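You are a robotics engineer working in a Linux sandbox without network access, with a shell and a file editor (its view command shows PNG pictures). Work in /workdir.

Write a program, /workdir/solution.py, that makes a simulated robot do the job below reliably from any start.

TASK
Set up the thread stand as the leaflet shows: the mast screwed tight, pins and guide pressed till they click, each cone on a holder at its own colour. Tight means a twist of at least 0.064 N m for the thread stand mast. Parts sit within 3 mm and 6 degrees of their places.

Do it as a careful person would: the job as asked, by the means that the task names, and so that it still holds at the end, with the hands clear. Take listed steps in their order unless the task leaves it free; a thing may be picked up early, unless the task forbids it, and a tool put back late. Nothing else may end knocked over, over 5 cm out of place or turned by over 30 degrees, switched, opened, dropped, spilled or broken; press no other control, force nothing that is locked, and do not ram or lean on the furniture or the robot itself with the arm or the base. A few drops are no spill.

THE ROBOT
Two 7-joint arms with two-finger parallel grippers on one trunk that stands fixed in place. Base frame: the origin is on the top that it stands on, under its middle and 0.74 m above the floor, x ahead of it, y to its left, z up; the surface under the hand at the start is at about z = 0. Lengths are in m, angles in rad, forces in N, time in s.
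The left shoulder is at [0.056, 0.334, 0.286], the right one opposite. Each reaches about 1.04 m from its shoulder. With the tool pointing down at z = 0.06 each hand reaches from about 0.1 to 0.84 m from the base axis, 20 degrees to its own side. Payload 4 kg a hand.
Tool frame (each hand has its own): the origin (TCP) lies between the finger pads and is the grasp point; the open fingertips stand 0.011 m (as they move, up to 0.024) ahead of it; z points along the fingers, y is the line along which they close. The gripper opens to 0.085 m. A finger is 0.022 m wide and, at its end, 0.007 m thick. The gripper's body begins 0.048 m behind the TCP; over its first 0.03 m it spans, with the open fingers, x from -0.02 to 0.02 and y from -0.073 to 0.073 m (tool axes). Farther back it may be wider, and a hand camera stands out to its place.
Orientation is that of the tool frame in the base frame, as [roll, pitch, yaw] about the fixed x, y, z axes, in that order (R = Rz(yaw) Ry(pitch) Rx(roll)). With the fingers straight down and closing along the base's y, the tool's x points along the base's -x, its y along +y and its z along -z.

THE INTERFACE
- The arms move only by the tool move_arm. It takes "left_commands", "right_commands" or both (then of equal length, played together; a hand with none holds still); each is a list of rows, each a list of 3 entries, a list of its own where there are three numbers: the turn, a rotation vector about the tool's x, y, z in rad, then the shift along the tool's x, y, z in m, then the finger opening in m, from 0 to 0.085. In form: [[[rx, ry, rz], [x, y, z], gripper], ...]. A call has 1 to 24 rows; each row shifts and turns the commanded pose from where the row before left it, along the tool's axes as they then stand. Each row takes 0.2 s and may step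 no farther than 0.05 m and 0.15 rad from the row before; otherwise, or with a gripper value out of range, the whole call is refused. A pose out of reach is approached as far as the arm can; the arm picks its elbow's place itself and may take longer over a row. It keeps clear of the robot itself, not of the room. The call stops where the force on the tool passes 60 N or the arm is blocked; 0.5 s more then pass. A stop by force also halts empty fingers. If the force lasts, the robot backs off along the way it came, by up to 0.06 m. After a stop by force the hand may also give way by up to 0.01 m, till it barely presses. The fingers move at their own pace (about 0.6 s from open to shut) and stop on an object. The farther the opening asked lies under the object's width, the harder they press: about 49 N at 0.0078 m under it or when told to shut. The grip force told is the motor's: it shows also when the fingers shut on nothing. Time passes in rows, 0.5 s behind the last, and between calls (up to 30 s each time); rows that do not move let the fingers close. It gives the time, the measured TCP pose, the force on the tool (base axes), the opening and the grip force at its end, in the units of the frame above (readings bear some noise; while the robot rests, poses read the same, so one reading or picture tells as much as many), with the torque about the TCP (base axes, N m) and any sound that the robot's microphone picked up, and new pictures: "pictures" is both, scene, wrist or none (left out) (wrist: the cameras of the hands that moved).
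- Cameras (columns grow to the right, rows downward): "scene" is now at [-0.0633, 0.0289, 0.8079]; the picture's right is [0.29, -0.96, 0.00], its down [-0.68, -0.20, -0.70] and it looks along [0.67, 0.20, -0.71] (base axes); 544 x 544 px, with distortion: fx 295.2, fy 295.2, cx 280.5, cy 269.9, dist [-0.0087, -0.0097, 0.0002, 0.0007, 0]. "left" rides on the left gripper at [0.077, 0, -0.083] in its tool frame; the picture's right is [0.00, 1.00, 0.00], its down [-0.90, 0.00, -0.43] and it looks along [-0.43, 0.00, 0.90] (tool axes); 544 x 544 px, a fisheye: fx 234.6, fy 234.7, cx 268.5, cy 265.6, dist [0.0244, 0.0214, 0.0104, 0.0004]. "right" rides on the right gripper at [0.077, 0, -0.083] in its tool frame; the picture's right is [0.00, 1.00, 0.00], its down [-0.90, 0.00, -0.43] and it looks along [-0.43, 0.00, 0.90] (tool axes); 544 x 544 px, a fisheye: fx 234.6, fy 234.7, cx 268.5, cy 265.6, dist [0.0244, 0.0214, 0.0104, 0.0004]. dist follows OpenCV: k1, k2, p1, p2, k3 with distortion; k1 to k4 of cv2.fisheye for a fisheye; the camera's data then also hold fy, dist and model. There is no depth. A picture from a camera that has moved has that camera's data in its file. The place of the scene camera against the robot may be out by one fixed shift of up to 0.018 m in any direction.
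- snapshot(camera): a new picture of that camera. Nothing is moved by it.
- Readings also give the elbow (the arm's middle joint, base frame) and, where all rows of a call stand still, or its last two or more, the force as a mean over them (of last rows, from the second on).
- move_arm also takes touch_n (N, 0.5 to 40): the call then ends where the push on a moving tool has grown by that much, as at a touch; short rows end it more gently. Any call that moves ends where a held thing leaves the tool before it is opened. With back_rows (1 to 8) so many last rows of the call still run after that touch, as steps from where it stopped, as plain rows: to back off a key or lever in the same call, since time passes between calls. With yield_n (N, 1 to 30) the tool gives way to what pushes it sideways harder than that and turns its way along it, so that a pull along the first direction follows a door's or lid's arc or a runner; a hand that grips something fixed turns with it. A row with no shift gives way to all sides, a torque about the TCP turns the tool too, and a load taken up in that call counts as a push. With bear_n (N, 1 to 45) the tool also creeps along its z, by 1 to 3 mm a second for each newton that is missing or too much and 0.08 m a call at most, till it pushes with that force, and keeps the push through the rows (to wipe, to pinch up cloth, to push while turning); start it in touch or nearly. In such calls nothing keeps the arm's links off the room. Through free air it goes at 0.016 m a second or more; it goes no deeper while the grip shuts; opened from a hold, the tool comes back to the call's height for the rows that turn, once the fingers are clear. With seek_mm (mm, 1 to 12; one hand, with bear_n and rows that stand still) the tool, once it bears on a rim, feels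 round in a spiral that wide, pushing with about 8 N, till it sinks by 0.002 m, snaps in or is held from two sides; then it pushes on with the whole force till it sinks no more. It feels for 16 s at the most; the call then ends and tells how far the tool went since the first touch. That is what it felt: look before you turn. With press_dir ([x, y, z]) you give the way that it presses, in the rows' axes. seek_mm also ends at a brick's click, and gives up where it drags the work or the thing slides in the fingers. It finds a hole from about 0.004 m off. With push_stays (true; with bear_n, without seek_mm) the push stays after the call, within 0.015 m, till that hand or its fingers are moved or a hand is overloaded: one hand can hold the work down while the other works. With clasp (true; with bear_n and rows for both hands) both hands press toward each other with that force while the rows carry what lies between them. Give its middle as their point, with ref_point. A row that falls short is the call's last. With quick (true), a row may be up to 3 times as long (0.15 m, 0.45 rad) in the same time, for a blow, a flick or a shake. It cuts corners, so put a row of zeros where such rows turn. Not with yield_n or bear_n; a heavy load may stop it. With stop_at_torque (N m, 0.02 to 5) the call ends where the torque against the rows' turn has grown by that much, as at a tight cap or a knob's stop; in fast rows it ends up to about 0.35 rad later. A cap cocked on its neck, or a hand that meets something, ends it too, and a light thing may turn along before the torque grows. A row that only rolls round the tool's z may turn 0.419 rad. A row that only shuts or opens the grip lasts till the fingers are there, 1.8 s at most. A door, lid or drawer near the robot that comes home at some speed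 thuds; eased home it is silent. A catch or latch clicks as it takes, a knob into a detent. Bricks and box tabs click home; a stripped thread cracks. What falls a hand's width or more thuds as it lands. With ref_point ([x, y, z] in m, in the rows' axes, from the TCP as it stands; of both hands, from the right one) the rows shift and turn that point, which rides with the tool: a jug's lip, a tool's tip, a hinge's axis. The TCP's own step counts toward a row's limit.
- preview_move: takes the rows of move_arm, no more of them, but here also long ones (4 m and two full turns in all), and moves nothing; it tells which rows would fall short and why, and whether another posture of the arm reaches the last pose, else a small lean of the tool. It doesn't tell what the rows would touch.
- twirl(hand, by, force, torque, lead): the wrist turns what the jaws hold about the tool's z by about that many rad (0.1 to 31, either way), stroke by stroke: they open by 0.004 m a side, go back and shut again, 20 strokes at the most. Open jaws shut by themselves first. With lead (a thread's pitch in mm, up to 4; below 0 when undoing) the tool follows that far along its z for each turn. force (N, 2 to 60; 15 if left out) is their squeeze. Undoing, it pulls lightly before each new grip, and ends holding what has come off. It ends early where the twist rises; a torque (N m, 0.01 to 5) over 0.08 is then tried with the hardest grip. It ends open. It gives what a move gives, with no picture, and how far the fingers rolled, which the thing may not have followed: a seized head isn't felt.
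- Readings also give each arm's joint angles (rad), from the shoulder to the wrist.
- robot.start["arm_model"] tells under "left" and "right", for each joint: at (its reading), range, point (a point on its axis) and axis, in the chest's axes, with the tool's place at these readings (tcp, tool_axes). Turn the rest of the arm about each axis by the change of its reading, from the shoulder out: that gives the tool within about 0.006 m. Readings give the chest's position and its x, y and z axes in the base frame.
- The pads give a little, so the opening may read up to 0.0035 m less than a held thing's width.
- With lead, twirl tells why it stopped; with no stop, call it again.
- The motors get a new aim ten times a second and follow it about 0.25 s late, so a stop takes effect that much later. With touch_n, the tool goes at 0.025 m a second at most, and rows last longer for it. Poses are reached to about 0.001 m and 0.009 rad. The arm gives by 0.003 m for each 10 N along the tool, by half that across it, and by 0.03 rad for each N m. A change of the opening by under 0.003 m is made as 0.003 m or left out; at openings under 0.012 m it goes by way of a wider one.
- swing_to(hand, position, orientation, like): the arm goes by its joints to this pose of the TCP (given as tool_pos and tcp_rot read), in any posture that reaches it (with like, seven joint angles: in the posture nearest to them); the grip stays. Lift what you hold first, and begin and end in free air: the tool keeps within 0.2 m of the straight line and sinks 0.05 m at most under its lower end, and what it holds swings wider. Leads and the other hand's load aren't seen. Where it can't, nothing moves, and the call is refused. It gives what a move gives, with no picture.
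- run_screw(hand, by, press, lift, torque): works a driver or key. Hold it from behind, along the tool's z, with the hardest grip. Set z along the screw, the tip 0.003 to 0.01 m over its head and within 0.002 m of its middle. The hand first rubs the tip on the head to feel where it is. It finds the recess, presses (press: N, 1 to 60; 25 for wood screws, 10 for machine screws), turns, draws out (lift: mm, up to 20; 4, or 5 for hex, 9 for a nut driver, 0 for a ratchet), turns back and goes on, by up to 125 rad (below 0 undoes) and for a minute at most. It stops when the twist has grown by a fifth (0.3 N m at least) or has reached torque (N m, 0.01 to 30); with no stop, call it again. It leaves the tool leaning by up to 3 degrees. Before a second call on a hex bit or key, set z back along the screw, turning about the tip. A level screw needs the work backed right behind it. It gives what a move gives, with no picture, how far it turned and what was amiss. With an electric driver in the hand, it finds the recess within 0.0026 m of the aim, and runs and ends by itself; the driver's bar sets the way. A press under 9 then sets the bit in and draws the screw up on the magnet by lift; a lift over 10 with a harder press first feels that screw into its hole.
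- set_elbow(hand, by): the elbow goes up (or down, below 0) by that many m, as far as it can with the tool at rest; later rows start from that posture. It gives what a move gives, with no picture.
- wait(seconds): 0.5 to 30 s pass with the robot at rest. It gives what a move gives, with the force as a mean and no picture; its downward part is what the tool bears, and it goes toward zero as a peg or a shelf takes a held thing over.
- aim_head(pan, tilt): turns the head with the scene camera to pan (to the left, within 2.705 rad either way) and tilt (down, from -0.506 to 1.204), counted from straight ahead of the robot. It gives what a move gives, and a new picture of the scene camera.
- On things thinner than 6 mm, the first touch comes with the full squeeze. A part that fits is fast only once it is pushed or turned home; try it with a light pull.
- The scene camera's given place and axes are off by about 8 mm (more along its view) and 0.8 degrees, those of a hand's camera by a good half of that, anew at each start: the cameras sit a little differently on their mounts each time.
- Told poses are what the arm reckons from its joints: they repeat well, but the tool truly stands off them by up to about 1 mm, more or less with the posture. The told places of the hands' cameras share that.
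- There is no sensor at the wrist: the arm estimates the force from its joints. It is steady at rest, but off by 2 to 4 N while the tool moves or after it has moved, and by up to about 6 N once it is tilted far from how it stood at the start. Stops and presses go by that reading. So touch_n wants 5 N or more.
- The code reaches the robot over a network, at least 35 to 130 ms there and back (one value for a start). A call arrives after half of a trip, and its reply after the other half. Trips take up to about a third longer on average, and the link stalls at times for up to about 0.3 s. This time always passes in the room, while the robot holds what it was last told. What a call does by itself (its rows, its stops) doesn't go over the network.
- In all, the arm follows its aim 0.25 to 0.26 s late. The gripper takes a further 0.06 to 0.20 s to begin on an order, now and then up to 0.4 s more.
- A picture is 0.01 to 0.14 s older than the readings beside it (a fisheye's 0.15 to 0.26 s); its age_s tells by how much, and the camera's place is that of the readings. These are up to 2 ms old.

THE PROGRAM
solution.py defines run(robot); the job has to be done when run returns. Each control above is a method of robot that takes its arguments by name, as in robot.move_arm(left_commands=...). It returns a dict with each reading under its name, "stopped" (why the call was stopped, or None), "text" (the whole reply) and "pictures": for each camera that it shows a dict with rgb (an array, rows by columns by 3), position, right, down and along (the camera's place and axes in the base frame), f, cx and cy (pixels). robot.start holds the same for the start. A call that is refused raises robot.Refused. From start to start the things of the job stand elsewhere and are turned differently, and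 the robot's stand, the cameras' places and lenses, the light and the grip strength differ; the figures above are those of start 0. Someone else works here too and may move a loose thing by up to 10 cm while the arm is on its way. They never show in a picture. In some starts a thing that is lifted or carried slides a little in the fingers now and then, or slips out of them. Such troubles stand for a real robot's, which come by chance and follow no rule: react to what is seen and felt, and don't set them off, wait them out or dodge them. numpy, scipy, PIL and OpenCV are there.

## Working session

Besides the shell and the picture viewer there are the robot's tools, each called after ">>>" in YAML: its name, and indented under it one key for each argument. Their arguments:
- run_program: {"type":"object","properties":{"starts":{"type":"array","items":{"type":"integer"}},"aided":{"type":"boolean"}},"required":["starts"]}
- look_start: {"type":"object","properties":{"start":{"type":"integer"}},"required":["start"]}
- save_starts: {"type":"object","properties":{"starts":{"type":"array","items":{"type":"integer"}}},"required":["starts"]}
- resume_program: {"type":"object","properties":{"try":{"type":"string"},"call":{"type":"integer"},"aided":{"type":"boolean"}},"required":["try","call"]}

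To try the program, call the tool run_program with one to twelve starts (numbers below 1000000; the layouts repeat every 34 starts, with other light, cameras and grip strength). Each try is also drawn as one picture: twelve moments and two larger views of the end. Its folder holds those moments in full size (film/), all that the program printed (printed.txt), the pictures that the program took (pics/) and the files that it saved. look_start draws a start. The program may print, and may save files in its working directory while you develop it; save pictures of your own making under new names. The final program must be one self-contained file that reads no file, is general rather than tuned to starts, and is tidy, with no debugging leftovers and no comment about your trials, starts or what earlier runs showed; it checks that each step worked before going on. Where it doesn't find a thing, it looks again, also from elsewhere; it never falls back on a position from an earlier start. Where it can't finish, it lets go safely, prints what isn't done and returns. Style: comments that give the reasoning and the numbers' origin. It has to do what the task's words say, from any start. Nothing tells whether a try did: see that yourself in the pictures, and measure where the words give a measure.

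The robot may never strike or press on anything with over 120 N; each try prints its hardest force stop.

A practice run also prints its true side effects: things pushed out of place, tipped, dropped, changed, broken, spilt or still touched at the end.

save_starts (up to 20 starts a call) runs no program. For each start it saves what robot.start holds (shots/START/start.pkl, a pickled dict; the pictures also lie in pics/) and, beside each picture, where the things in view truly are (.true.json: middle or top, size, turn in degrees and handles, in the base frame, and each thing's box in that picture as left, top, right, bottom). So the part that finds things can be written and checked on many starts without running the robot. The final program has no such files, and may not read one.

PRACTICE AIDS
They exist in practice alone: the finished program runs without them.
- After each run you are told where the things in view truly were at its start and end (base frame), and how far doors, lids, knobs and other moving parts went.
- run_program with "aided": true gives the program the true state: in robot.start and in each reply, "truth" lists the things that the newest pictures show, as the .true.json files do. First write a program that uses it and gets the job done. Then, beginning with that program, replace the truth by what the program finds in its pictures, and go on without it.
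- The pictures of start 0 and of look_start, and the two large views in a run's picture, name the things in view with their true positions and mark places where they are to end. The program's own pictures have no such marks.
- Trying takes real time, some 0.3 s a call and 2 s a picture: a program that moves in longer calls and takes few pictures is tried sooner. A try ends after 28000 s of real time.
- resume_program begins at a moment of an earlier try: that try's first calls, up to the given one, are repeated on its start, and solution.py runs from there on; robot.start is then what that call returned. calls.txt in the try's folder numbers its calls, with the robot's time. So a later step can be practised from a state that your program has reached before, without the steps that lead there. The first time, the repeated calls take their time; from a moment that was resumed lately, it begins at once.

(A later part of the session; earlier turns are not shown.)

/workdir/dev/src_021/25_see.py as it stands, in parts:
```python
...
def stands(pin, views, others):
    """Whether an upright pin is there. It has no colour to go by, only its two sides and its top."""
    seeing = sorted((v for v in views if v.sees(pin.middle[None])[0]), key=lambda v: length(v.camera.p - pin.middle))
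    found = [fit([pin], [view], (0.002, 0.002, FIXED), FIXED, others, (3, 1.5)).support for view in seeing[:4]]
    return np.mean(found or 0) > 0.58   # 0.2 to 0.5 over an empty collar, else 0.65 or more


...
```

>>> run_program:
  starts: [5,12,21,25,32,14,9,11]
  aided: true

```text
start 5: the program ran to its end; ended at 1242 s after 792 calls; force stops 0; side effects: none; picture: runs/022_start5/film.png
truly, at the start (base frame, m): thread stand foot middle [0.532, -0.039, 0.023], turned 134.0 degrees; cone holder middle [0.55, 0.125, 0.027], turned 134.0 degrees; red thread cone middle [0.47, 0.11, 0.048], turned 43.0 degrees; cone holder middle [0.505, 0.203, 0.027], turned -97.0 degrees; yellow thread cone middle [0.271, 0.219, 0.02], turned -125.0 degrees; cone holder middle [0.415, 0.221, 0.027], turned -46.0 degrees; blue thread cone middle [0.345, 0.065, 0.048], turned -172.0 degrees; thread stand mast middle [0.811, -0.138, 0.089], turned 134.0 degrees; spool pin middle [0.695, -0.02, 0.052], turned 134.0 degrees; spool pin middle [0.732, -0.058, 0.052], turned 134.0 degrees; spool pin middle [0.769, -0.095, 0.052], turned 134.0 degrees; thread guide middle [0.66, -0.168, 0.018], turned -136.0 degrees; thread stand leaflet middle [0.3, -0.229, 0.133], turned 138.0 degrees; thread stand project board middle [0.532, -0.039, 0.013], turned 134.0 degrees
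truly, at the end (base frame, m): thread stand foot middle [0.532, -0.039, 0.023], turned 134.0 degrees; cone holder middle [0.482, -0.025, 0.049], turned -161.0 degrees; red thread cone middle [0.545, -0.09, 0.074], turned 25.0 degrees; cone holder middle [0.545, -0.09, 0.049], turned -5.0 degrees; yellow thread cone middle [0.421, 0.071, 0.03], turned 83.0 degrees; cone holder middle [0.57, -0.002, 0.049], turned 100.0 degrees; blue thread cone middle [0.313, 0.122, 0.048], turned -139.0 degrees; thread stand mast middle [0.532, -0.039, 0.105], turned 172.0 degrees; spool pin middle [0.57, -0.002, 0.063], turned -114.0 degrees; spool pin middle [0.482, -0.025, 0.063], turned 76.0 degrees; thread guide middle [0.66, -0.168, 0.018], turned -136.0 degrees
truly, parts that move: blue gift box right front ear turns from 90 (shut) to 0 (open) degrees: -0 at the start, -0 to -0 on the way, -0 at the end
the pin slipped out of the fingers; trying again
the holder slipped out of the fingers; trying again
there is no way to carry the yellow cone there; trying again
the yellow cone slipped out of the fingers; trying again
the stand is not where it was; trying again
the blue cone slipped out of the fingers; trying again
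the blue cone slipped out of the fingers; trying again
the blue cone slipped out of the fingers; trying again
the blue cone slipped out of the fingers; trying again
the yellow cone slipped out of the fingers; trying again
giving up: too many goes at one step
not done: blue cone, yellow cone, guide

start 12: the program ran to its end; ended at 1347 s after 821 calls; force stops 0; side effects: none; picture: runs/022_start12/film.png
truly, at the start (base frame, m): thread stand foot middle [0.51, -0.064, 0.023], turned 41.0 degrees; cone holder middle [0.562, 0.077, 0.027], turned 121.0 degrees; red thread cone middle [0.46, 0.095, 0.048], turned -8.0 degrees; cone holder middle [0.481, 0.18, 0.027], turned 135.0 degrees; yellow thread cone middle [0.279, 0.254, 0.02], turned 26.0 degrees; cone holder middle [0.42, 0.225, 0.027], turned -166.0 degrees; blue thread cone middle [0.311, 0.092, 0.048], turned 46.0 degrees; thread stand mast middle [0.801, -0.135, 0.089], turned 135.0 degrees; spool pin middle [0.684, -0.018, 0.052], turned 135.0 degrees; spool pin middle [0.722, -0.056, 0.052], turned 135.0 degrees; spool pin middle [0.759, -0.093, 0.052], turned 135.0 degrees; thread guide middle [0.678, -0.213, 0.018], turned 142.0 degrees; thread stand leaflet middle [0.327, -0.272, 0.133], turned 133.0 degrees; thread stand project board middle [0.522, -0.04, 0.013], turned 135.0 degrees
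truly, at the end (base frame, m): thread stand foot middle [0.51, -0.064, 0.023], turned 41.0 degrees; cone holder middle [0.526, -0.016, 0.049], turned -48.0 degrees; red thread cone middle [0.458, -0.074, 0.074], turned 142.0 degrees; cone holder middle [0.458, -0.074, 0.049], turned -15.0 degrees; yellow thread cone middle [0.055, 0.249, 0.02], turned 151.0 degrees; cone holder middle [0.543, -0.104, 0.049], turned -76.0 degrees; blue thread cone middle [0.526, -0.016, 0.074], turned -34.0 degrees; thread stand mast middle [0.51, -0.064, 0.105], turned 102.0 degrees; spool pin middle [0.544, -0.104, 0.063], turned -158.0 degrees; thread guide middle [0.678, -0.213, 0.018], turned 142.0 degrees; thread stand leaflet middle [0.327, -0.272, 0.133], turned 133.0 degrees
truly, parts that move: blue gift box right front ear turns from 90 (shut) to 0 (open) degrees: -0 at the start, -0 to -0 on the way, -0 at the end
the pin slipped out of the fingers; trying again
the holder slipped out of the fingers; trying again
the holder slipped out of the fingers; trying again
the blue cone slipped out of the fingers; trying again
the red cone slipped out of the fingers; trying again
the yellow cone slipped out of the fingers; trying again
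the yellow cone slipped out of the fingers; trying again
there is no way to carry the yellow cone there; trying again
there is no way to carry the yellow cone there; trying again
there is no way to carry the yellow cone there; trying again
giving up: too many goes at one step
not done: yellow cone, guide

start 21: the program ran to its end; ended at 1107 s after 712 calls; force stops 0; side effects: none; picture: runs/022_start21/film.png
truly, at the start (base frame, m): thread stand foot middle [0.51, -0.036, 0.023], turned 50.0 degrees; cone holder middle [0.549, 0.137, 0.027], turned 150.0 degrees; red thread cone middle [0.445, 0.12, 0.048], turned -31.0 degrees; cone holder middle [0.448, 0.213, 0.027], turned 135.0 degrees; yellow thread cone middle [0.284, 0.271, 0.021], turned -158.0 degrees; cone holder middle [0.392, 0.303, 0.027], turned -175.0 degrees; blue thread cone middle [0.318, 0.12, 0.048], turned 135.0 degrees; thread stand mast middle [0.767, -0.103, 0.089], turned 135.0 degrees; spool pin middle [0.651, 0.014, 0.052], turned 135.0 degrees; spool pin middle [0.688, -0.023, 0.052], turned 135.0 degrees; spool pin middle [0.725, -0.061, 0.052], turned 135.0 degrees; thread guide middle [0.651, -0.173, 0.018], turned 92.0 degrees; thread stand leaflet middle [0.256, -0.225, 0.133], turned 141.0 degrees; thread stand project board middle [0.488, -0.007, 0.013], turned 135.0 degrees
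truly, at the end (base frame, m): thread stand foot middle [0.51, -0.036, 0.023], turned 50.0 degrees; cone holder middle [0.549, 0.137, 0.027], turned 150.0 degrees; red thread cone middle [0.446, 0.12, 0.048], turned -31.0 degrees; cone holder middle [0.448, 0.213, 0.027], turned 135.0 degrees; yellow thread cone middle [0.284, 0.271, 0.021], turned -158.0 degrees; cone holder middle [0.393, 0.303, 0.027], turned -175.0 degrees; blue thread cone middle [0.318, 0.12, 0.048], turned 135.0 degrees; thread stand mast middle [0.51, -0.036, 0.105], turned -78.0 degrees; spool pin middle [0.527, -0.07, 0.063], turned -130.0 degrees; spool pin middle [0.461, -0.053, 0.063], turned 116.0 degrees; spool pin middle [0.52, 0.016, 0.063], turned -7.0 degrees; thread guide middle [0.651, -0.173, 0.018], turned 92.0 degrees
truly, parts that move: blue gift box right front ear turns from 90 (shut) to 0 (open) degrees: -0 at the start, -0 to -0 on the way, -0 at the end; blue gift box right side turns from 90 (shut) to 0 (open) degrees: -0 at the start, -0 to -0 on the way, -0 at the end; blue gift box right back ear turns from 90 (shut) to 0 (open) degrees: 0 at the start, 0 to 0 on the way, 0 at the end
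the mast slipped out of the fingers; trying again
there is no way to carry the mast there; trying again
the pin slipped out of the fingers; trying again
the pin slipped out of the fingers; trying again
the pin is out of reach; trying again
the pin is not where it was; trying again
the fingers did not close on the pin as they should; trying again
the fingers did not close on the pin as they should; trying again
giving up: too many goes at one step
not done: pin at yellow, holder at blue, holder at red, holder at yellow, blue cone, red cone, yellow cone, guide

start 25: the program ran to its end; ended at 1124 s after 720 calls; force stops 0; side effects: none; picture: runs/022_start25/film.png
truly, at the start (base frame, m): thread stand foot middle [0.461, -0.027, 0.023], turned 79.0 degrees; cone holder middle [0.619, -0.018, 0.027], turned -163.0 degrees; red thread cone middle [0.544, 0.128, 0.048], turned 88.0 degrees; cone holder middle [0.617, 0.126, 0.027], turned -107.0 degrees; yellow thread cone middle [0.543, 0.197, 0.048], turned 0.0 degrees; cone holder middle [0.645, 0.223, 0.027], turned -2.0 degrees; blue thread cone middle [0.467, 0.175, 0.048], turned 88.0 degrees; thread stand mast middle [0.613, -0.304, 0.089], turned 88.0 degrees; spool pin middle [0.618, -0.139, 0.052], turned 88.0 degrees; spool pin middle [0.616, -0.192, 0.052], turned 88.0 degrees; spool pin middle [0.615, -0.245, 0.052], turned 88.0 degrees; thread guide middle [0.512, -0.246, 0.018], turned 88.0 degrees; thread stand project board middle [0.491, -0.036, 0.013], turned 88.0 degrees; thread stand leaflet middle [0.17, -0.032, 0.133], turned 88.0 degrees
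truly, at the end (base frame, m): thread stand foot middle [0.461, -0.026, 0.023], turned 79.0 degrees; cone holder middle [0.427, -0.065, 0.049], turned -97.0 degrees; red thread cone middle [0.426, -0.064, 0.074], turned 73.0 degrees; yellow thread cone middle [0.511, -0.036, 0.074], turned -40.0 degrees; cone holder middle [0.512, -0.036, 0.049], turned 146.0 degrees; blue thread cone middle [0.444, 0.023, 0.074], turned -38.0 degrees; thread stand mast middle [0.461, -0.026, 0.105], turned 178.0 degrees; spool pin middle [0.427, -0.065, 0.063], turned 82.0 degrees; spool pin middle [0.512, -0.036, 0.063], turned 121.0 degrees; spool pin middle [0.444, 0.023, 0.063], turned -42.0 degrees; thread guide middle [0.461, -0.026, 0.184], turned -138.0 degrees; blue gift box right back ear middle [0.38, -0.682, 0.002], turned to 0.0 degrees (shut 90.0, open 0.0); blue gift box right lid wing middle [0.29, -0.694, 0.002], turned to 0.0 degrees (shut 90.0, open 0.0); cologne carton middle [0.49, -0.595, 0.012], turned 176.0 degrees; blue gift box right side middle [0.47, -0.682, 0.002], turned to -0.0 degrees (shut 90.0, open 0.0); blue gift box back wall middle [0.379, -0.8, 0.002], turned to -0.0 degrees (shut 90.0, open 0.0)
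truly, parts that move: blue gift box right back ear turns from 90 (shut) to 0 (open) degrees: 0 at the start, 0 to 0 on the way, 0 at the end; blue gift box right lid wing turns from 90 (shut) to 0 (open) degrees: 0 at the start, 0 to 0 on the way, 0 at the end; blue gift box right side turns from 90 (shut) to 0 (open) degrees: -0 at the start, -0 to -0 on the way, -0 at the end; blue gift box right front ear turns from 90 (shut) to 0 (open) degrees: -0 at the start, -0 to -0 on the way, -0 at the end; blue gift box back wall turns from 90 (shut) to 0 (open) degrees: -0 at the start, -0 to -0 on the way, -0 at the end
the yellow cone slipped out of the fingers; trying again
the red cone slipped out of the fingers; trying again
the guide slipped out of the fingers; trying again
the guide slipped out of the fingers; trying again
there is no way to carry the guide there; trying again
the thread stand is set up

start 32: the program ran to its end; ended at 584 s after 321 calls; force stops 0; side effects: none; picture: runs/022_start32/film.png
truly, at the start (base frame, m): thread stand foot middle [0.585, -0.061, 0.023], turned -91.0 degrees; cone holder middle [0.739, 0.002, 0.027], turned -115.0 degrees; red thread cone middle [0.644, 0.13, 0.048], turned 89.0 degrees; cone holder middle [0.723, 0.148, 0.027], turned 89.0 degrees; yellow thread cone middle [0.645, 0.215, 0.048], turned 89.0 degrees; cone holder middle [0.727, 0.257, 0.027], turned -51.0 degrees; blue thread cone middle [0.537, 0.175, 0.048], turned 16.0 degrees; thread stand mast middle [0.722, -0.301, 0.089], turned 89.0 degrees; spool pin middle [0.723, -0.136, 0.052], turned 89.0 degrees; spool pin middle [0.723, -0.189, 0.052], turned 89.0 degrees; spool pin middle [0.722, -0.242, 0.052],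 turned 89.0 degrees; thread guide middle [0.601, -0.239, 0.018], turned -21.0 degrees; thread stand leaflet middle [0.272, -0.064, 0.133], turned 90.0 degrees; thread stand project board middle [0.594, -0.034, 0.013], turned 89.0 degrees
truly, at the end (base frame, m): thread stand foot middle [0.585, -0.061, 0.023], turned -91.0 degrees; cone holder middle [0.739, 0.002, 0.027], turned -115.0 degrees; red thread cone middle [0.644, 0.13, 0.048], turned 89.0 degrees; cone holder middle [0.723, 0.148, 0.027], turned 89.0 degrees; yellow thread cone middle [0.645, 0.215, 0.048], turned 89.0 degrees; cone holder middle [0.727, 0.257, 0.027], turned -51.0 degrees; blue thread cone middle [0.537, 0.175, 0.048], turned 16.0 degrees; thread stand mast middle [0.585, -0.061, 0.105], turned 62.0 degrees; spool pin middle [0.54, -0.198, 0.013], turned -56.0 degrees; spool pin middle [0.723, -0.189, 0.052], turned 89.0 degrees; spool pin middle [0.722, -0.242, 0.052], turned 89.0 degrees; thread guide middle [0.601, -0.239, 0.018], turned -21.0 degrees; blue gift box right lid wing middle [0.391, -0.693, 0.002], turned to 0.0 degrees (shut 90.0, open 0.0); gift box leaflet middle [0.142, -0.8, 0.133], turned 90.0 degrees; blue gift box right back ear middle [0.48, -0.682, 0.002], turned to 0.0 degrees (shut 90.0, open 0.0); blue gift box lid flap middle [0.313, -0.8, 0.002], turned to -0.0 degrees (shut 90.0, open 0.0)
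truly, parts that move: blue gift box right lid wing turns from 90 (shut) to 0 (open) degrees: 0 at the start, 0 to 0 on the way, 0 at the end; blue gift box right back ear turns from 90 (shut) to 0 (open) degrees: 0 at the start, 0 to 0 on the way, 0 at the end; blue gift box lid flap turns from 90 (shut) to 0 (open) degrees: -0 at the start, -0 to -0 on the way, -0 at the end; blue gift box right front ear turns from 90 (shut) to 0 (open) degrees: -0 at the start, -0 to -0 on the way, -0 at the end
the pin slipped out of the fingers; trying again
the fingers did not close on the pin as they should; trying again
the fingers did not close on the pin as they should; trying again
the fingers did not close on the pin as they should; trying again
the fingers did not close on the pin as they should; trying again
giving up: too many goes at one step
not done: pin at blue, pin at red, pin at yellow, holder at blue, holder at red, holder at yellow, blue cone, red cone, yellow cone, guide

start 14: the program ran to its end; ended at 977 s after 630 calls; force stops 0; side effects: none; picture: runs/022_start14/film.png
truly, at the start (base frame, m): thread stand foot middle [0.44, -0.032, 0.023], turned 41.0 degrees; cone holder middle [0.572, 0.139, 0.027], turned -135.0 degrees; red thread cone middle [0.412, 0.143, 0.048], turned 137.0 degrees; cone holder middle [0.481, 0.193, 0.027], turned 178.0 degrees; yellow thread cone middle [0.306, 0.255, 0.044], turned -100.0 degrees; cone holder middle [0.393, 0.333, 0.024], turned 24.0 degrees; blue thread cone middle [0.326, 0.129, 0.048], turned 131.0 degrees; thread stand mast middle [0.781, -0.092, 0.089], turned 137.0 degrees; spool pin middle [0.661, 0.021, 0.052], turned 137.0 degrees; spool pin middle [0.699,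 -0.015, 0.052], turned 137.0 degrees; spool pin middle [0.738, -0.051, 0.052], turned 137.0 degrees; thread guide middle [0.639, -0.135, 0.018], turned 27.0 degrees; thread stand leaflet middle [0.271, -0.259, 0.133], turned 125.0 degrees; thread stand project board middle [0.499, -0.005, 0.013], turned 137.0 degrees
truly, at the end (base frame, m): thread stand foot middle [0.44, -0.032, 0.023], turned 41.0 degrees; cone holder middle [0.458, 0.017, 0.049], turned 148.0 degrees; red thread cone middle [0.39, -0.042, 0.074], turned 82.0 degrees; cone holder middle [0.39, -0.042, 0.049], turned 69.0 degrees; yellow thread cone middle [0.22, -0.005, 0.021], turned 72.0 degrees; cone holder middle [0.474, -0.072, 0.049], turned -28.0 degrees; blue thread cone middle [0.458, 0.016, 0.074], turned -43.0 degrees; thread stand mast middle [0.44, -0.032, 0.105], turned -144.0 degrees; spool pin middle [0.474, -0.071, 0.063], turned -86.0 degrees; spool pin middle [0.389, -0.042, 0.063], turned 120.0 degrees; spool pin middle [0.458, 0.017, 0.063], turned 34.0 degrees; thread guide middle [0.639, -0.135, 0.018], turned 27.0 degrees
truly, parts that move: blue gift box right front ear turns from 90 (shut) to 0 (open) degrees: -0 at the start, -0 to -0 on the way, -0 at the end
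the mast slipped out of the fingers; trying again
the yellow cone slipped out of the fingers; trying again
the yellow cone is out of reach; trying again
the yellow cone is out of reach; trying again
the yellow cone is out of reach; trying again
the yellow cone is out of reach; trying again
the yellow cone is out of reach; trying again
giving up: too many goes at one step
not done: yellow cone, guide

start 9: the program ran to its end; ended at 1555 s after 972 calls; force stops 0; side effects: none; picture: runs/022_start9/film.png
truly, at the start (base frame, m): thread stand foot middle [0.508, -0.1, 0.023], turned -46.0 degrees; cone holder middle [0.502, 0.11, 0.027], turned -16.0 degrees; red thread cone middle [0.356, 0.115, 0.048], turned -123.0 degrees; cone holder middle [0.449, 0.206, 0.025], turned 89.0 degrees; yellow thread cone middle [0.31, 0.168, 0.048], turned 135.0 degrees; cone holder middle [0.356, 0.27, 0.027], turned -43.0 degrees; blue thread cone middle [0.283, 0.085, 0.048], turned 135.0 degrees; thread stand mast middle [0.732, -0.138, 0.089], turned 135.0 degrees; spool pin middle [0.615, -0.021, 0.052], turned 135.0 degrees; spool pin middle [0.653, -0.059, 0.052], turned 135.0 degrees; spool pin middle [0.69, -0.096, 0.052], turned 135.0 degrees; thread guide middle [0.634, -0.212, 0.018], turned 126.0 degrees; thread stand leaflet middle [0.269, -0.259, 0.133], turned 134.0 degrees; thread stand project board middle [0.453, -0.042, 0.013], turned 135.0 degrees
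truly, at the end (base frame, m): thread stand foot middle [0.508, -0.1, 0.023], turned -52.0 degrees; cone holder middle [0.557, -0.119, 0.049], turned -171.0 degrees; red thread cone middle [0.502, -0.048, 0.074], turned 99.0 degrees; cone holder middle [0.502, -0.048, 0.049], turned 11.0 degrees; yellow thread cone middle [0.468, -0.131, 0.074], turned -40.0 degrees; cone holder middle [0.468, -0.131, 0.049], turned -131.0 degrees; blue thread cone middle [0.557, -0.119, 0.074], turned 34.0 degrees; thread stand mast middle [0.508, -0.1, 0.105], turned -50.0 degrees; spool pin middle [0.467, -0.131, 0.063], turned 117.0 degrees; spool pin middle [0.502, -0.048, 0.063], turned -3.0 degrees; spool pin middle [0.557, -0.119, 0.063], turned -111.0 degrees; thread guide middle [0.508, -0.1, 0.184], turned -89.0 degrees
truly, parts that move: blue gift box right front ear turns from 90 (shut) to 0 (open) degrees: -0 at the start, -0 to -0 on the way, -0 at the end; blue gift box right side turns from 90 (shut) to 0 (open) degrees: -0 at the start, -0 to -0 on the way, -0 at the end
the mast slipped out of the fingers; trying again
the mast slipped out of the fingers; trying again
a mast was not found; trying again
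there is no way to carry the mast there; trying again
the blue cone slipped out of the fingers; trying again
the blue cone slipped out of the fingers; trying again
the guide slipped out of the fingers; trying again
the thread stand is set up

start 11: the program ran to its end; ended at 1693 s after 1127 calls; force stops 0; side effects: none; picture: runs/022_start11/film.png
truly, at the start (base frame, m): thread stand foot middle [0.546, -0.077, 0.023], turned 140.0 degrees; cone holder middle [0.585, 0.087, 0.027], turned -51.0 degrees; red thread cone middle [0.456, 0.163, 0.048], turned 138.0 degrees; cone holder middle [0.51, 0.225, 0.024], turned 131.0 degrees; yellow thread cone middle [0.373, 0.173, 0.048], turned 137.0 degrees; cone holder middle [0.395, 0.253, 0.027], turned 50.0 degrees; blue thread cone middle [0.349, 0.088, 0.048], turned 137.0 degrees; thread stand mast middle [0.805, -0.12, 0.089], turned 137.0 degrees; spool pin middle [0.684, -0.007, 0.052], turned 137.0 degrees; spool pin middle [0.723, -0.043, 0.052], turned 137.0 degrees; spool pin middle [0.762, -0.08, 0.052], turned 137.0 degrees; thread guide middle [0.705, -0.183, 0.018], turned 169.0 degrees; thread stand leaflet middle [0.303, -0.28, 0.133], turned 135.0 degrees; thread stand project board middle [0.522, -0.033, 0.013], turned 137.0 degrees
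truly, at the end (base frame, m): thread stand foot middle [0.544, -0.079, 0.023], turned 139.0 degrees; cone holder middle [0.585, 0.087, 0.027], turned -51.0 degrees; red thread cone middle [0.456, 0.163, 0.048], turned 138.0 degrees; cone holder middle [0.51, 0.225, 0.024], turned 131.0 degrees; yellow thread cone middle [0.373, 0.173, 0.048], turned 137.0 degrees; cone holder middle [0.395, 0.253, 0.027], turned 50.0 degrees; blue thread cone middle [0.349, 0.088, 0.048], turned 137.0 degrees; thread stand mast middle [0.544, -0.079, 0.105], turned -23.0 degrees; spool pin middle [0.606, -0.045, 0.063], turned 71.0 degrees; spool pin middle [0.561, -0.128, 0.063], turned -143.0 degrees; spool pin middle [0.493, -0.069, 0.063], turned 65.0 degrees; thread guide middle [0.705, -0.183, 0.018], turned 169.0 degrees; thread stand leaflet middle [0.303, -0.28, 0.133], turned 135.0 degrees
truly, parts that move: blue gift box right front ear turns from 90 (shut) to 0 (open) degrees: -0 at the start, -0 to -0 on the way, -0 at the end; blue gift box right side turns from 90 (shut) to 0 (open) degrees: -0 at the start, -0 to -0 on the way, -0 at the end
the mast slipped out of the fingers; trying again
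the pin slipped out of the fingers; trying again
a pin was not found; trying again
a pin was not found; trying again
a pin was not found; trying again
a pin was not found; trying again
a pin was not found; trying again
a pin was not found; trying again
a pin was not found; trying again
a pin was not found; trying again
giving up: too many goes at one step
not done: pin at yellow, holder at blue, holder at red, holder at yellow, blue cone, red cone, yellow cone, guide
```

```bash
cd /workdir/dev; cat > lg.sh <<'E'
#!/bin/sh
# lg.sh RUN from to : compact log
awk -v a=$2 -v b=$3 '$1>=a && $1<=b' /workdir/runs/$1/log.txt | grep -v "foot True\|search [a-z ]*$\|foot False.*/0$\|stands.*False\|None snap\|seated.*False" | sed 's/  */ /g; s/; trying again//; s/the commanded pose is now the measured one//' | cut -c1-${4:-140}
E
./lg.sh 022_start32 340 600
```

```text
 350.5 call 160 twirl the twist at the wrist rose to the torque asked for None 0.035
 354.2 TRUE new place thread stand mast [0.585, -0.061, 0.105] tilt 0 yaw 62.0
 354.2 seated mast True 0.85/0.76/165 pic 20
 354.2 TAKE pin [723.1, -137.1, 51.5] tilt 0.0 call 164 pic 21 real 556
 362.6 locate ([0.1, -0.4, -0.0], 0.0) fit 0.73/0.60/48
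 366.5 locate ([0.1, 0.3, 0.0], 0.0) fit 0.87/0.68/110
 369.6 took right width 0.008 slant 8 held [-9.1, 0.0, 80.2] [ 0.138 -0. -0.99 ]
 374.6 call 179 move_arm (test) the held thing left the tool thud 
 374.6 ## the pin slipped out of the fingers
 375.5 FIND pin hint [579.5, -165.4, 257.9] call 180 pic 23
 381.9 TRUE new place spool pin [0.534, -0.189, 0.013] tilt 90 yaw 123.0
 388.1 search pin | pin [533.9, -191.9, 16.0] tilt 86.8
 388.1 TAKE pin [533.9, -191.9, 16.0] tilt 86.8 call 191 pic 25 real 602
 403.1 locate ([-0.0, 1.1, -3.0], 90.0) fit 0.61/0.62/84
 411.0 locate ([-0.6, -0.1, 0.0], 90.0) fit 0.62/0.69/182
 416.3 ## the fingers did not close on the pin as they should
 417.9 FIND pin hint [533.9, -191.9, 16.0] call 212 pic 27
 425.2 TRUE new place spool pin [0.529, -0.182, 0.013] tilt 90 yaw -59.0
 431.4 search pin | pin [529.6, -184.0, 14.4] tilt 90.0
 431.4 TAKE pin [529.6, -184.0, 14.4] tilt 90.0 call 222 pic 29 real 653
 455.4 locate ([-0.8, 1.0, -1.4], 90.0) fit 0.85/0.85/85
 465.1 locate ([-0.6, 0.3, 0.0], 90.0) fit 0.53/0.63/184
 469.7 ## the fingers did not close on the pin as they should
 471.2 FIND pin hint [529.6, -184.0, 14.4] call 248 pic 31
 490.0 TRUE new place spool pin [0.536, -0.192, 0.013] tilt 90 yaw 124.0
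 496.2 search pin | pin [536.1, -194.5, 14.3] tilt 90.4
 496.2 TAKE pin [536.1, -194.5, 14.3] tilt 90.4 call 264 pic 33 real 725
 507.5 locate ([-0.2, 0.3, -1.3], 90.0) fit 0.67/0.67/86
 518.1 locate ([-0.6, 0.3, 0.0], 90.0) fit 0.61/0.72/183
 521.7 ## the fingers did not close on the pin as they should
 523.3 FIND pin hint [536.1, -194.5, 14.3] call 283 pic 35
 529.5 TRUE new place spool pin [0.533, -0.186, 0.013] tilt 90 yaw 122.0
 535.6 search pin | pin [532.9, -188.4, 14.9] tilt 90.2
 535.6 TAKE pin [532.9, -188.4, 14.9] tilt 90.2 call 293 pic 37 real 773
 561.1 locate ([-1.0, 1.6, -1.9], 90.0) fit 0.65/0.65/86
 568.8 locate ([-0.3, -0.4, 0.0], 90.0) fit 0.59/0.59/184
 571.8 ## the fingers did not close on the pin as they should
 573.4 ## giving up: too many goes at one step
 583.9 ## not done: pin at blue, pin at red, pin at yellow, holder at blue, holder at red, holder at yellow, blue cone, red cone, yellow con
 583.9 END real 823
```

```bash
cd /workdir/dev; ./lg.sh 022_start21 130 260; echo ...; ./lg.sh 022_start21 560 1110 | grep -v "load pic\|load off" | head -70
```

```text
 143.6 search blue cone | blue cone [319.0, 120.3, 48.0] tilt 0.0
 143.6 search red cone | red cone [446.2, 120.5, 48.0] tilt 0.0
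 143.6 search yellow cone | yellow cone [284.6, 271.2, 20.7] tilt 95.0
 143.6 search holder | holder [393.7, 303.7, 27.2] tilt 0.0 | holder [549.0, 137.1, 27.2] tilt 0.0 | holder [448.1, 212.8, 27.2] tilt 0.0
 143.6 search mast | mast [767.7, -102.5, 89.0] tilt 0.0
 143.6 search guide | guide [651.6, -173.1, 18.0] tilt 0.0
 143.6 search pin in its collar | pin in its collar [688.8, -23.7, 51.5] tilt 0.0 | pin in its collar [650.9, 13.9, 51.5] tilt 0.0 | pin in 
 143.6 stands [688.8, -23.7, 9.0] True
 143.6 stands [650.9, 13.9, 9.0] True
 143.6 stands [725.9, -60.9, 9.0] True
 143.6 TAKE mast [767.7, -102.5, 89.0] tilt 0.0 call 106 pic 15 real 160
 164.0 locate ([-0.5, -0.5, 0.0], 0.0) fit 0.81/0.88/145
 172.3 locate ([-0.1, -0.0, 0.0], 0.0) fit 0.78/0.86/321
 176.2 took right width 0.0221 slant 22 held [52.0, 0.0, 139.6] [-0.379 -0. -0.925]
 180.9 call 127 move_arm (test) the held thing left the tool thud 
 180.9 ## the mast slipped out of the fingers
 181.9 FIND mast hint [668.4, -115.2, 203.6] call 128 pic 17
 188.9 TRUE new place thread stand mast [0.725, -0.032, 0.015] tilt 95 yaw -15.0
 196.1 search mast | mast [725.6, -32.6, 17.4] tilt 97.0
 196.1 TAKE mast [725.6, -32.6, 17.4] tilt 97.0 call 138 pic 19 real 224
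 218.4 locate ([0.3, -1.5, -5.7], 90.0) fit 0.71/0.78/181
 226.3 locate ([-0.8, 0.8, 5.0], 95.3) fit 0.46/0.48/458
 233.0 took left width 0.0221 slant 13 held [133.3, 0.0, 19.2] [-1. 0. 0.003]
 233.0 NO TRAVEL left [515.8, -16.9, 196.2]
 233.0 NO TRAVEL left [511.8, -16.0, 196.2]
 233.0 NO TRAVEL left [519.5, -18.6, 196.2]
 233.0 ## there is no way to carry the mast there
 235.1 PUT DOWN tilt 0.0
 235.1 NO TRAVEL left [355.1, 30.9, 168.2]
 235.1 NO TRAVEL left [535.1, -169.1, 168.2]
 235.1 NO TRAVEL left [538.9, -170.7, 168.2]
 235.1 NO TRAVEL left [531.1, -168.2, 168.2]
 235.1 NO TRAVEL left [351.1, 31.8, 168.2]
 235.1 PUT DOWN tilt 1.5707963267948966
 244.7 TRUE load off [-1.5, 0.7, 1.1] tilt 90/90
 244.7 load pic 21 moved [-0.4, 0.1, -0.1] 0.1 deg support 0.37 -> 0.43/220
 251.2 lower 7 True at [423.3, -106.8, 21.6] push 1.8 click False
 254.1 TAKE mast [369.1, -47.7, 20.7] tilt 90.0 call 171 pic 22 real 299
...
 562.2 lower 7 True at [519.6, 17.2, 31.2] push 0.6 click False
 572.0 lower 7 True at [519.4, 13.6, 24.9] push -1.6 click False
 576.7 press 7.8 at [519.4, 13.6, 20.4] click True
 579.3 TAKE pin [688.8, -23.7, 51.5] tilt 0.0 call 316 pic 35 real 1022
 590.3 locate ([-0.0, 0.6, -0.0], 0.0) fit 0.86/0.67/44
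 598.9 locate ([-0.3, -0.4, 0.0], 0.0) fit 0.90/0.75/104
 602.9 took right width 0.0079 slant 8 held [-9.8, 0.0, 79.8] [ 0.14 -0. -0.99]
 620.9 lower 7 True at [460.5, -60.3, 30.9] push 1.1 click True
 630.2 lower 7 True at [461.7, -53.6, 24.6] push 2.1 click False
 633.4 press 11.8 at [462.0, -53.5, 20.2] click True
 636.0 TAKE pin [650.9, 13.9, 51.5] tilt 0.0 call 361 pic 38 real 1137
 644.6 locate ([0.6, 0.4, -0.0], 0.0) fit 0.77/0.59/44
 648.7 locate ([-0.2, -0.4, -0.0], 0.0) fit 0.81/0.72/104
 655.0 took right width 0.0079 slant 8 held [-9.4, 0.0, 79.5] [ 0.138 -0. -0.99 ]
 660.9 call 381 move_arm (test) the held thing left the tool thud 
 660.9 ## the pin slipped out of the fingers
 661.9 FIND pin hint [524.4, -73.0, 241.9] call 382 pic 40
 668.0 TRUE new place spool pin [0.527, -0.07, 0.063] tilt 0 yaw -130.0
 668.0 TRUE new place spool pin [0.461, -0.053, 0.063] tilt 1 yaw 116.0
 719.4 search pin | pin [936.4, -101.3, 12.6] tilt 102.1
 719.4 ## the pin is out of reach
 721.4 FIND pin hint [524.4, -73.0, 241.9] call 426 pic 48
 792.9 stands [688.8, -23.7, 9.0] True
 792.9 TAKE pin [688.8, -23.7, 51.5] tilt 0.0 call 481 pic 58 real 1328
 801.8 foot False [0.0, 0.0] 0.97/0.97/59
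 801.8 locate None fit 0.78/0.45/45
 801.8 ## the pin is not where it was
 804.0 FIND pin hint [688.8, -23.7, 51.5] call 489 pic 59
 876.2 preview right hand would fall short: row 13 (row 13: joint 1 at its end (1 is at the shoulder); short by 0.005 m and 0.0 rad; another
 876.2 preview right hand would fall short: row 13 (row 13: joint 1 at its end (1 is at the shoulder); short by 0.006 m and 0.0 rad; another
 876.2 preview right hand would fall short: row 13 (row 13: joint 1 at its end (1 is at the shoulder); short by 0.006 m and 0.0 rad; another
 876.2 preview right hand would fall short: row 13 (row 13: joint 1 at its end (1 is at the shoulder); short by 0.006 m and 0.0 rad; another
 922.3 stands [650.9, 13.9, 9.0] True
 922.3 TAKE pin [650.9, 13.9, 51.5] tilt 0.0 call 577 pic 75 real 1468
 931.9 locate ([-0.0, 0.8, -0.0], 0.0) fit 0.74/0.46/43
 937.0 locate ([-0.3, -0.2, 0.0], 0.0) fit 0.82/0.51/101
 943.5 ## the fingers did not close on the pin as they should
 945.2 FIND pin hint [650.9, 13.9, 51.5] call 595 pic 77
1072.0 stands [688.8, -23.7, 9.0] True
1072.0 TAKE pin [688.8, -23.7, 51.5] tilt 0.0 call 685 pic 91 real 1627
1081.8 locate ([0.0, 0.4, -0.0], 0.0) fit 0.78/0.47/45
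1090.0 locate ([-0.2, 0.1, 0.0], 0.0) fit 0.91/0.48/105
1094.9 ## the fingers did not close on the pin as they should
1096.7 ## giving up: too many goes at one step
1107.3 ## not done: pin at yellow, holder at blue, holder at red, holder at yellow, blue cone, red cone, yellow cone, guide
1107.3 END real 1663
```

```bash
cd /workdir/runs; for f in 017*/log.txt 018*/log.txt 019*/log.txt 020*/log.txt; do grep -B2 -A3 "left the tool" $f | sed 's/  */ /g' | cut -c1-170 | sed "s|^|${f%/*} |" | head -7; done; grep -l "left the tool" 0*/printed.txt 0*/log.txt
```

```text
020_start6  453.3 locate ([0.2, 0.3, 0.0], 0.0) fit 0.93/110
020_start6  455.9 took right width 0.008 slant 8 held [-8.8, 0.0, 79.9] [ 0.135 0. -0.991]
020_start6  459.7 call 280 move_arm stopped in row 4 (right hand): the held thing left the tool; the commanded pose is now the measured one thud 
020_start6  459.7 ## the pin slipped out of the fingers; trying again
020_start6  467.1 TRUE new place spool pin [0.554, -0.02, 0.013] tilt 90 yaw -65.0
020_start6  477.6 foot True [-0.0, 0.1] 0.90/330
020_start8  601.8 locate ([0.0, 0.2, 0.0], 0.0) fit 0.82/253
020_start8  604.7 took right width 0.0223 slant 8 held [3.0, -0.0, 31.9] [-0.141 0. -0.99 ]
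020_start8  607.6 call 387 move_arm stopped in row 1 (right hand): the held thing left the tool; the commanded pose is now the measured one thud 
020_start8  607.6 ## the holder slipped out of the fingers; trying again
020_start8  630.2 TRUE new place cone holder [0.553, 0.067, 0.027] tilt 0 yaw 130.0
020_start8  636.3 foot True [2.2, -2.8] 0.82/231
021_start15/printed.txt
020_start6/log.txt
020_start8/log.txt
021_start0/log.txt
021_start15/log.txt
022_start11/log.txt
022_start12/log.txt
022_start14/log.txt
022_start21/log.txt
022_start25/log.txt
022_start32/log.txt
022_start5/log.txt
022_start9/log.txt
```

```bash
cd /workdir/dev; ./lg.sh 022_start11 400 900 | grep -v "load pic\|load off\|locate" | sed -n 1,45p; echo; ./lg.sh 022_start14 760 1000 | grep -v "load pic\|load off\|locate" | head -30
```

```text
 421.1 lower 7 True at [485.3, -73.3, 31.2] push 0.4 click False
 430.4 lower 7 True at [492.6, -69.3, 24.9] push 0.4 click False
 434.4 press 7.1 at [492.5, -69.4, 20.5] click True
 437.4 TAKE pin [722.6, -44.5, 51.5] tilt 0.0 call 235 pic 28 real 728
 451.5 TRUE new place spool pin [0.492, -0.069, 0.063] tilt 2 yaw 65.0
 460.6 took right width 0.008 slant 15 held [18.0, 0.0, 79.0] [-0.254 -0. -0.967]
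 490.7 lower 7 True at [568.8, -130.0, 30.6] push 2.4 click True
 500.2 lower 7 True at [561.4, -127.3, 25.2] push 0.0 click False
 504.1 press 11.0 at [561.5, -127.2, 20.5] click True
 507.3 TAKE pin [683.8, -8.2, 51.5] tilt 0.0 call 283 pic 31 real 856
 518.5 TRUE new place spool pin [0.561, -0.128, 0.063] tilt 1 yaw -143.0
 528.3 took right width 0.008 slant 8 held [-9.5, -0.0, 79.7] [ 0.14 0. -0.99]
 532.9 call 302 move_arm (test) the held thing left the tool thud 
 532.9 ## the pin slipped out of the fingers
 533.9 FIND pin hint [608.9, -41.9, 232.0] call 303 pic 33
 541.3 TRUE new place spool pin [0.606, -0.045, 0.063] tilt 0 yaw 71.0
 681.6 ## a pin was not found
 683.1 FIND pin hint [608.9, -41.9, 232.0] call 410 pic 49
 823.7 ## a pin was not found
 825.3 FIND pin hint [608.9, -41.9, 232.0] call 515 pic 65

 767.7 took right width 0.0394 slant 10 held [-8.3, 0.0, 68.1] [ 0.141 -0. -0.99 ]
 773.3 call 478 move_arm (test) the held thing left the tool thud 
 773.3 ## the yellow cone slipped out of the fingers
 774.2 FIND yellow cone hint [381.4, 114.6, 283.2] call 479 pic 51
 780.5 TRUE new place yellow thread cone [0.22, -0.005, 0.021] tilt 95 yaw 72.0
 786.8 search yellow cone | yellow cone [221.4, -5.9, 20.7] tilt 95.0
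 786.8 TAKE blue cone [326.8, 128.1, 48.0] tilt 0.0 call 490 pic 53 real 1340
 807.5 took right width 0.0386 slant 0 held [-0.2, 0.0, 67.5] [-0. 0. -1.]
 839.2 lower 7 True at [457.3, 16.6, 35.8] push 1.7 click False
 843.4 TRUE new place blue thread cone [0.458, 0.016, 0.074] tilt 0 yaw -43.0
 843.4 seated blue cone True 0.86/0.88/122 pic 57
 843.4 TAKE red cone [412.0, 143.0, 48.0] tilt 0.0 call 529 pic 58 real 1447
 864.2 took right width 0.0382 slant 0 held [-0.4, 0.0, 67.1] [-0.002 0. -1. ]
 891.7 lower 7 True at [389.4, -42.0, 36.0] push 1.3 click False
 896.0 TRUE new place red thread cone [0.39, -0.042, 0.074] tilt 0 yaw 82.0
 896.0 seated red cone True 0.83/0.85/123 pic 62
 896.0 ## the yellow cone is out of reach
 897.5 FIND yellow cone hint [412.0, 143.0, 48.0] call 568 pic 63
 914.4 search yellow cone | yellow cone [221.5, -5.9, 20.7] tilt 95.0
 914.4 ## the yellow cone is out of reach
 916.0 FIND yellow cone hint [412.0, 143.0, 48.0] call 582 pic 65
 930.8 search yellow cone | yellow cone [221.5, -5.8, 20.7] tilt 95.0
 930.8 ## the yellow cone is out of reach
 932.4 FIND yellow cone hint [412.0, 143.0, 48.0] call 595 pic 67
 948.0 search yellow cone | yellow cone [221.4, -5.9, 20.7] tilt 95.0
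 948.0 ## the yellow cone is out of reach
 949.6 FIND yellow cone hint [412.0, 143.0, 48.0] call 609 pic 69
 964.4 search yellow cone | yellow cone [221.2, -6.1, 20.7] tilt 95.0
 964.4 ## the yellow cone is out of reach
 966.1 ## giving up: too many goes at one step
```

```bash
cd /workdir/dev; for s in 5 12 25 9; do echo "== $s"; ./lg.sh 022_start$s 0 2000 | grep "##\|took\|TAKE\|NO TRAV\|PUT\|preview\|new place.*tilt [1-9][0-9]" | awk '/NO TRAV/{n++; if(n>1) next} !/NO TRAV/{n=0} {print}' | grep -B2 -A3 "no way\|stand is not\|not found" | cut -c1-125; done
```

```text
== 5
 828.5 took left width 0.0425 slant 25 held [-36.5, 0.0, 16.0] [ 1. 0. -0.003]
 828.5 NO TRAVEL left [574.7, 11.9, 168.1]
 828.5 ## there is no way to carry the yellow cone there
 830.6 PUT DOWN tilt 0.0
 830.6 PUT DOWN tilt 0.3141592653589793
 830.6 NO TRAVEL left [461.2, 214.9, 81.6]
--
 911.2 TAKE yellow cone [397.2, 4.9, 29.7] tilt 95.0 call 565 pic 60 real 1582
 939.6 took left width 0.042 slant 36 held [-34.6, 0.0, 31.0] [ 0.928 -0. -0.373]
 956.1 ## the stand is not where it was
 957.9 PUT DOWN tilt 0.0
 980.2 TAKE red cone [471.2, 110.5, 48.0] tilt 0.0 call 607 pic 64 real 1713
1005.7 took left width 0.0387 slant 0 held [0.0, 0.0, 67.5] [-0.003 -0. -1. ]
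== 12
1175.0 PUT DOWN tilt 1.6580627893946132
1175.0 NO TRAVEL right [376.6, 79.8, 66.9]
1175.0 ## there is no way to carry the yellow cone there
1177.4 PUT DOWN tilt 0.0
1177.4 PUT DOWN tilt 0.3141592653589793
1177.4 PUT DOWN tilt 1.6580627893946132
--
1244.8 PUT DOWN tilt 1.6580627893946132
1244.8 NO TRAVEL right [376.4, 79.6, 66.8]
1244.8 ## there is no way to carry the yellow cone there
1247.3 PUT DOWN tilt 0.0
1247.3 PUT DOWN tilt 0.3141592653589793
1247.3 PUT DOWN tilt 1.6580627893946132
--
1312.9 PUT DOWN tilt 1.6580627893946132
1312.9 NO TRAVEL right [376.5, 79.8, 67.0]
1312.9 ## there is no way to carry the yellow cone there
1315.4 PUT DOWN tilt 0.0
1315.4 PUT DOWN tilt 0.3141592653589793
1315.4 PUT DOWN tilt 1.6580627893946132
== 25
1035.2 took right width 0.0178 slant 7 held [-2.6, 0.0, 30.9] [ 0.139 0. -0.99 ]
1035.2 NO TRAVEL right [460.4, -24.8, 242.0]
1035.2 ## there is no way to carry the guide there
1038.1 PUT DOWN tilt 0.0
1054.4 TAKE guide [430.0, -217.7, 18.0] tilt 0.0 call 670 pic 79 real 1796
1076.0 took right width 0.0175 slant 8 held [-2.9, -0.0, 31.9] [ 0.138 0. -0.99 ]
== 9
 270.6 ## the mast slipped out of the fingers
 276.6 TRUE new place thread stand mast [0.667, -0.085, 0.024] tilt 95 yaw -49.0
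 440.4 ## a mast was not found
 473.3 TAKE mast [665.2, -85.6, 24.8] tilt 94.1 call 306 pic 47 real 551
 516.1 took left width 0.0213 slant 24 held [133.8, 0.0, 19.3] [-1. 0. 0.005]
 516.1 NO TRAVEL left [515.0, -79.8, 196.7]
 516.1 ## there is no way to carry the mast there
 518.2 PUT DOWN tilt 0.0
 518.2 NO TRAVEL left [396.3, 34.9, 168.7]
 518.2 PUT DOWN tilt 1.5707963267948966
```

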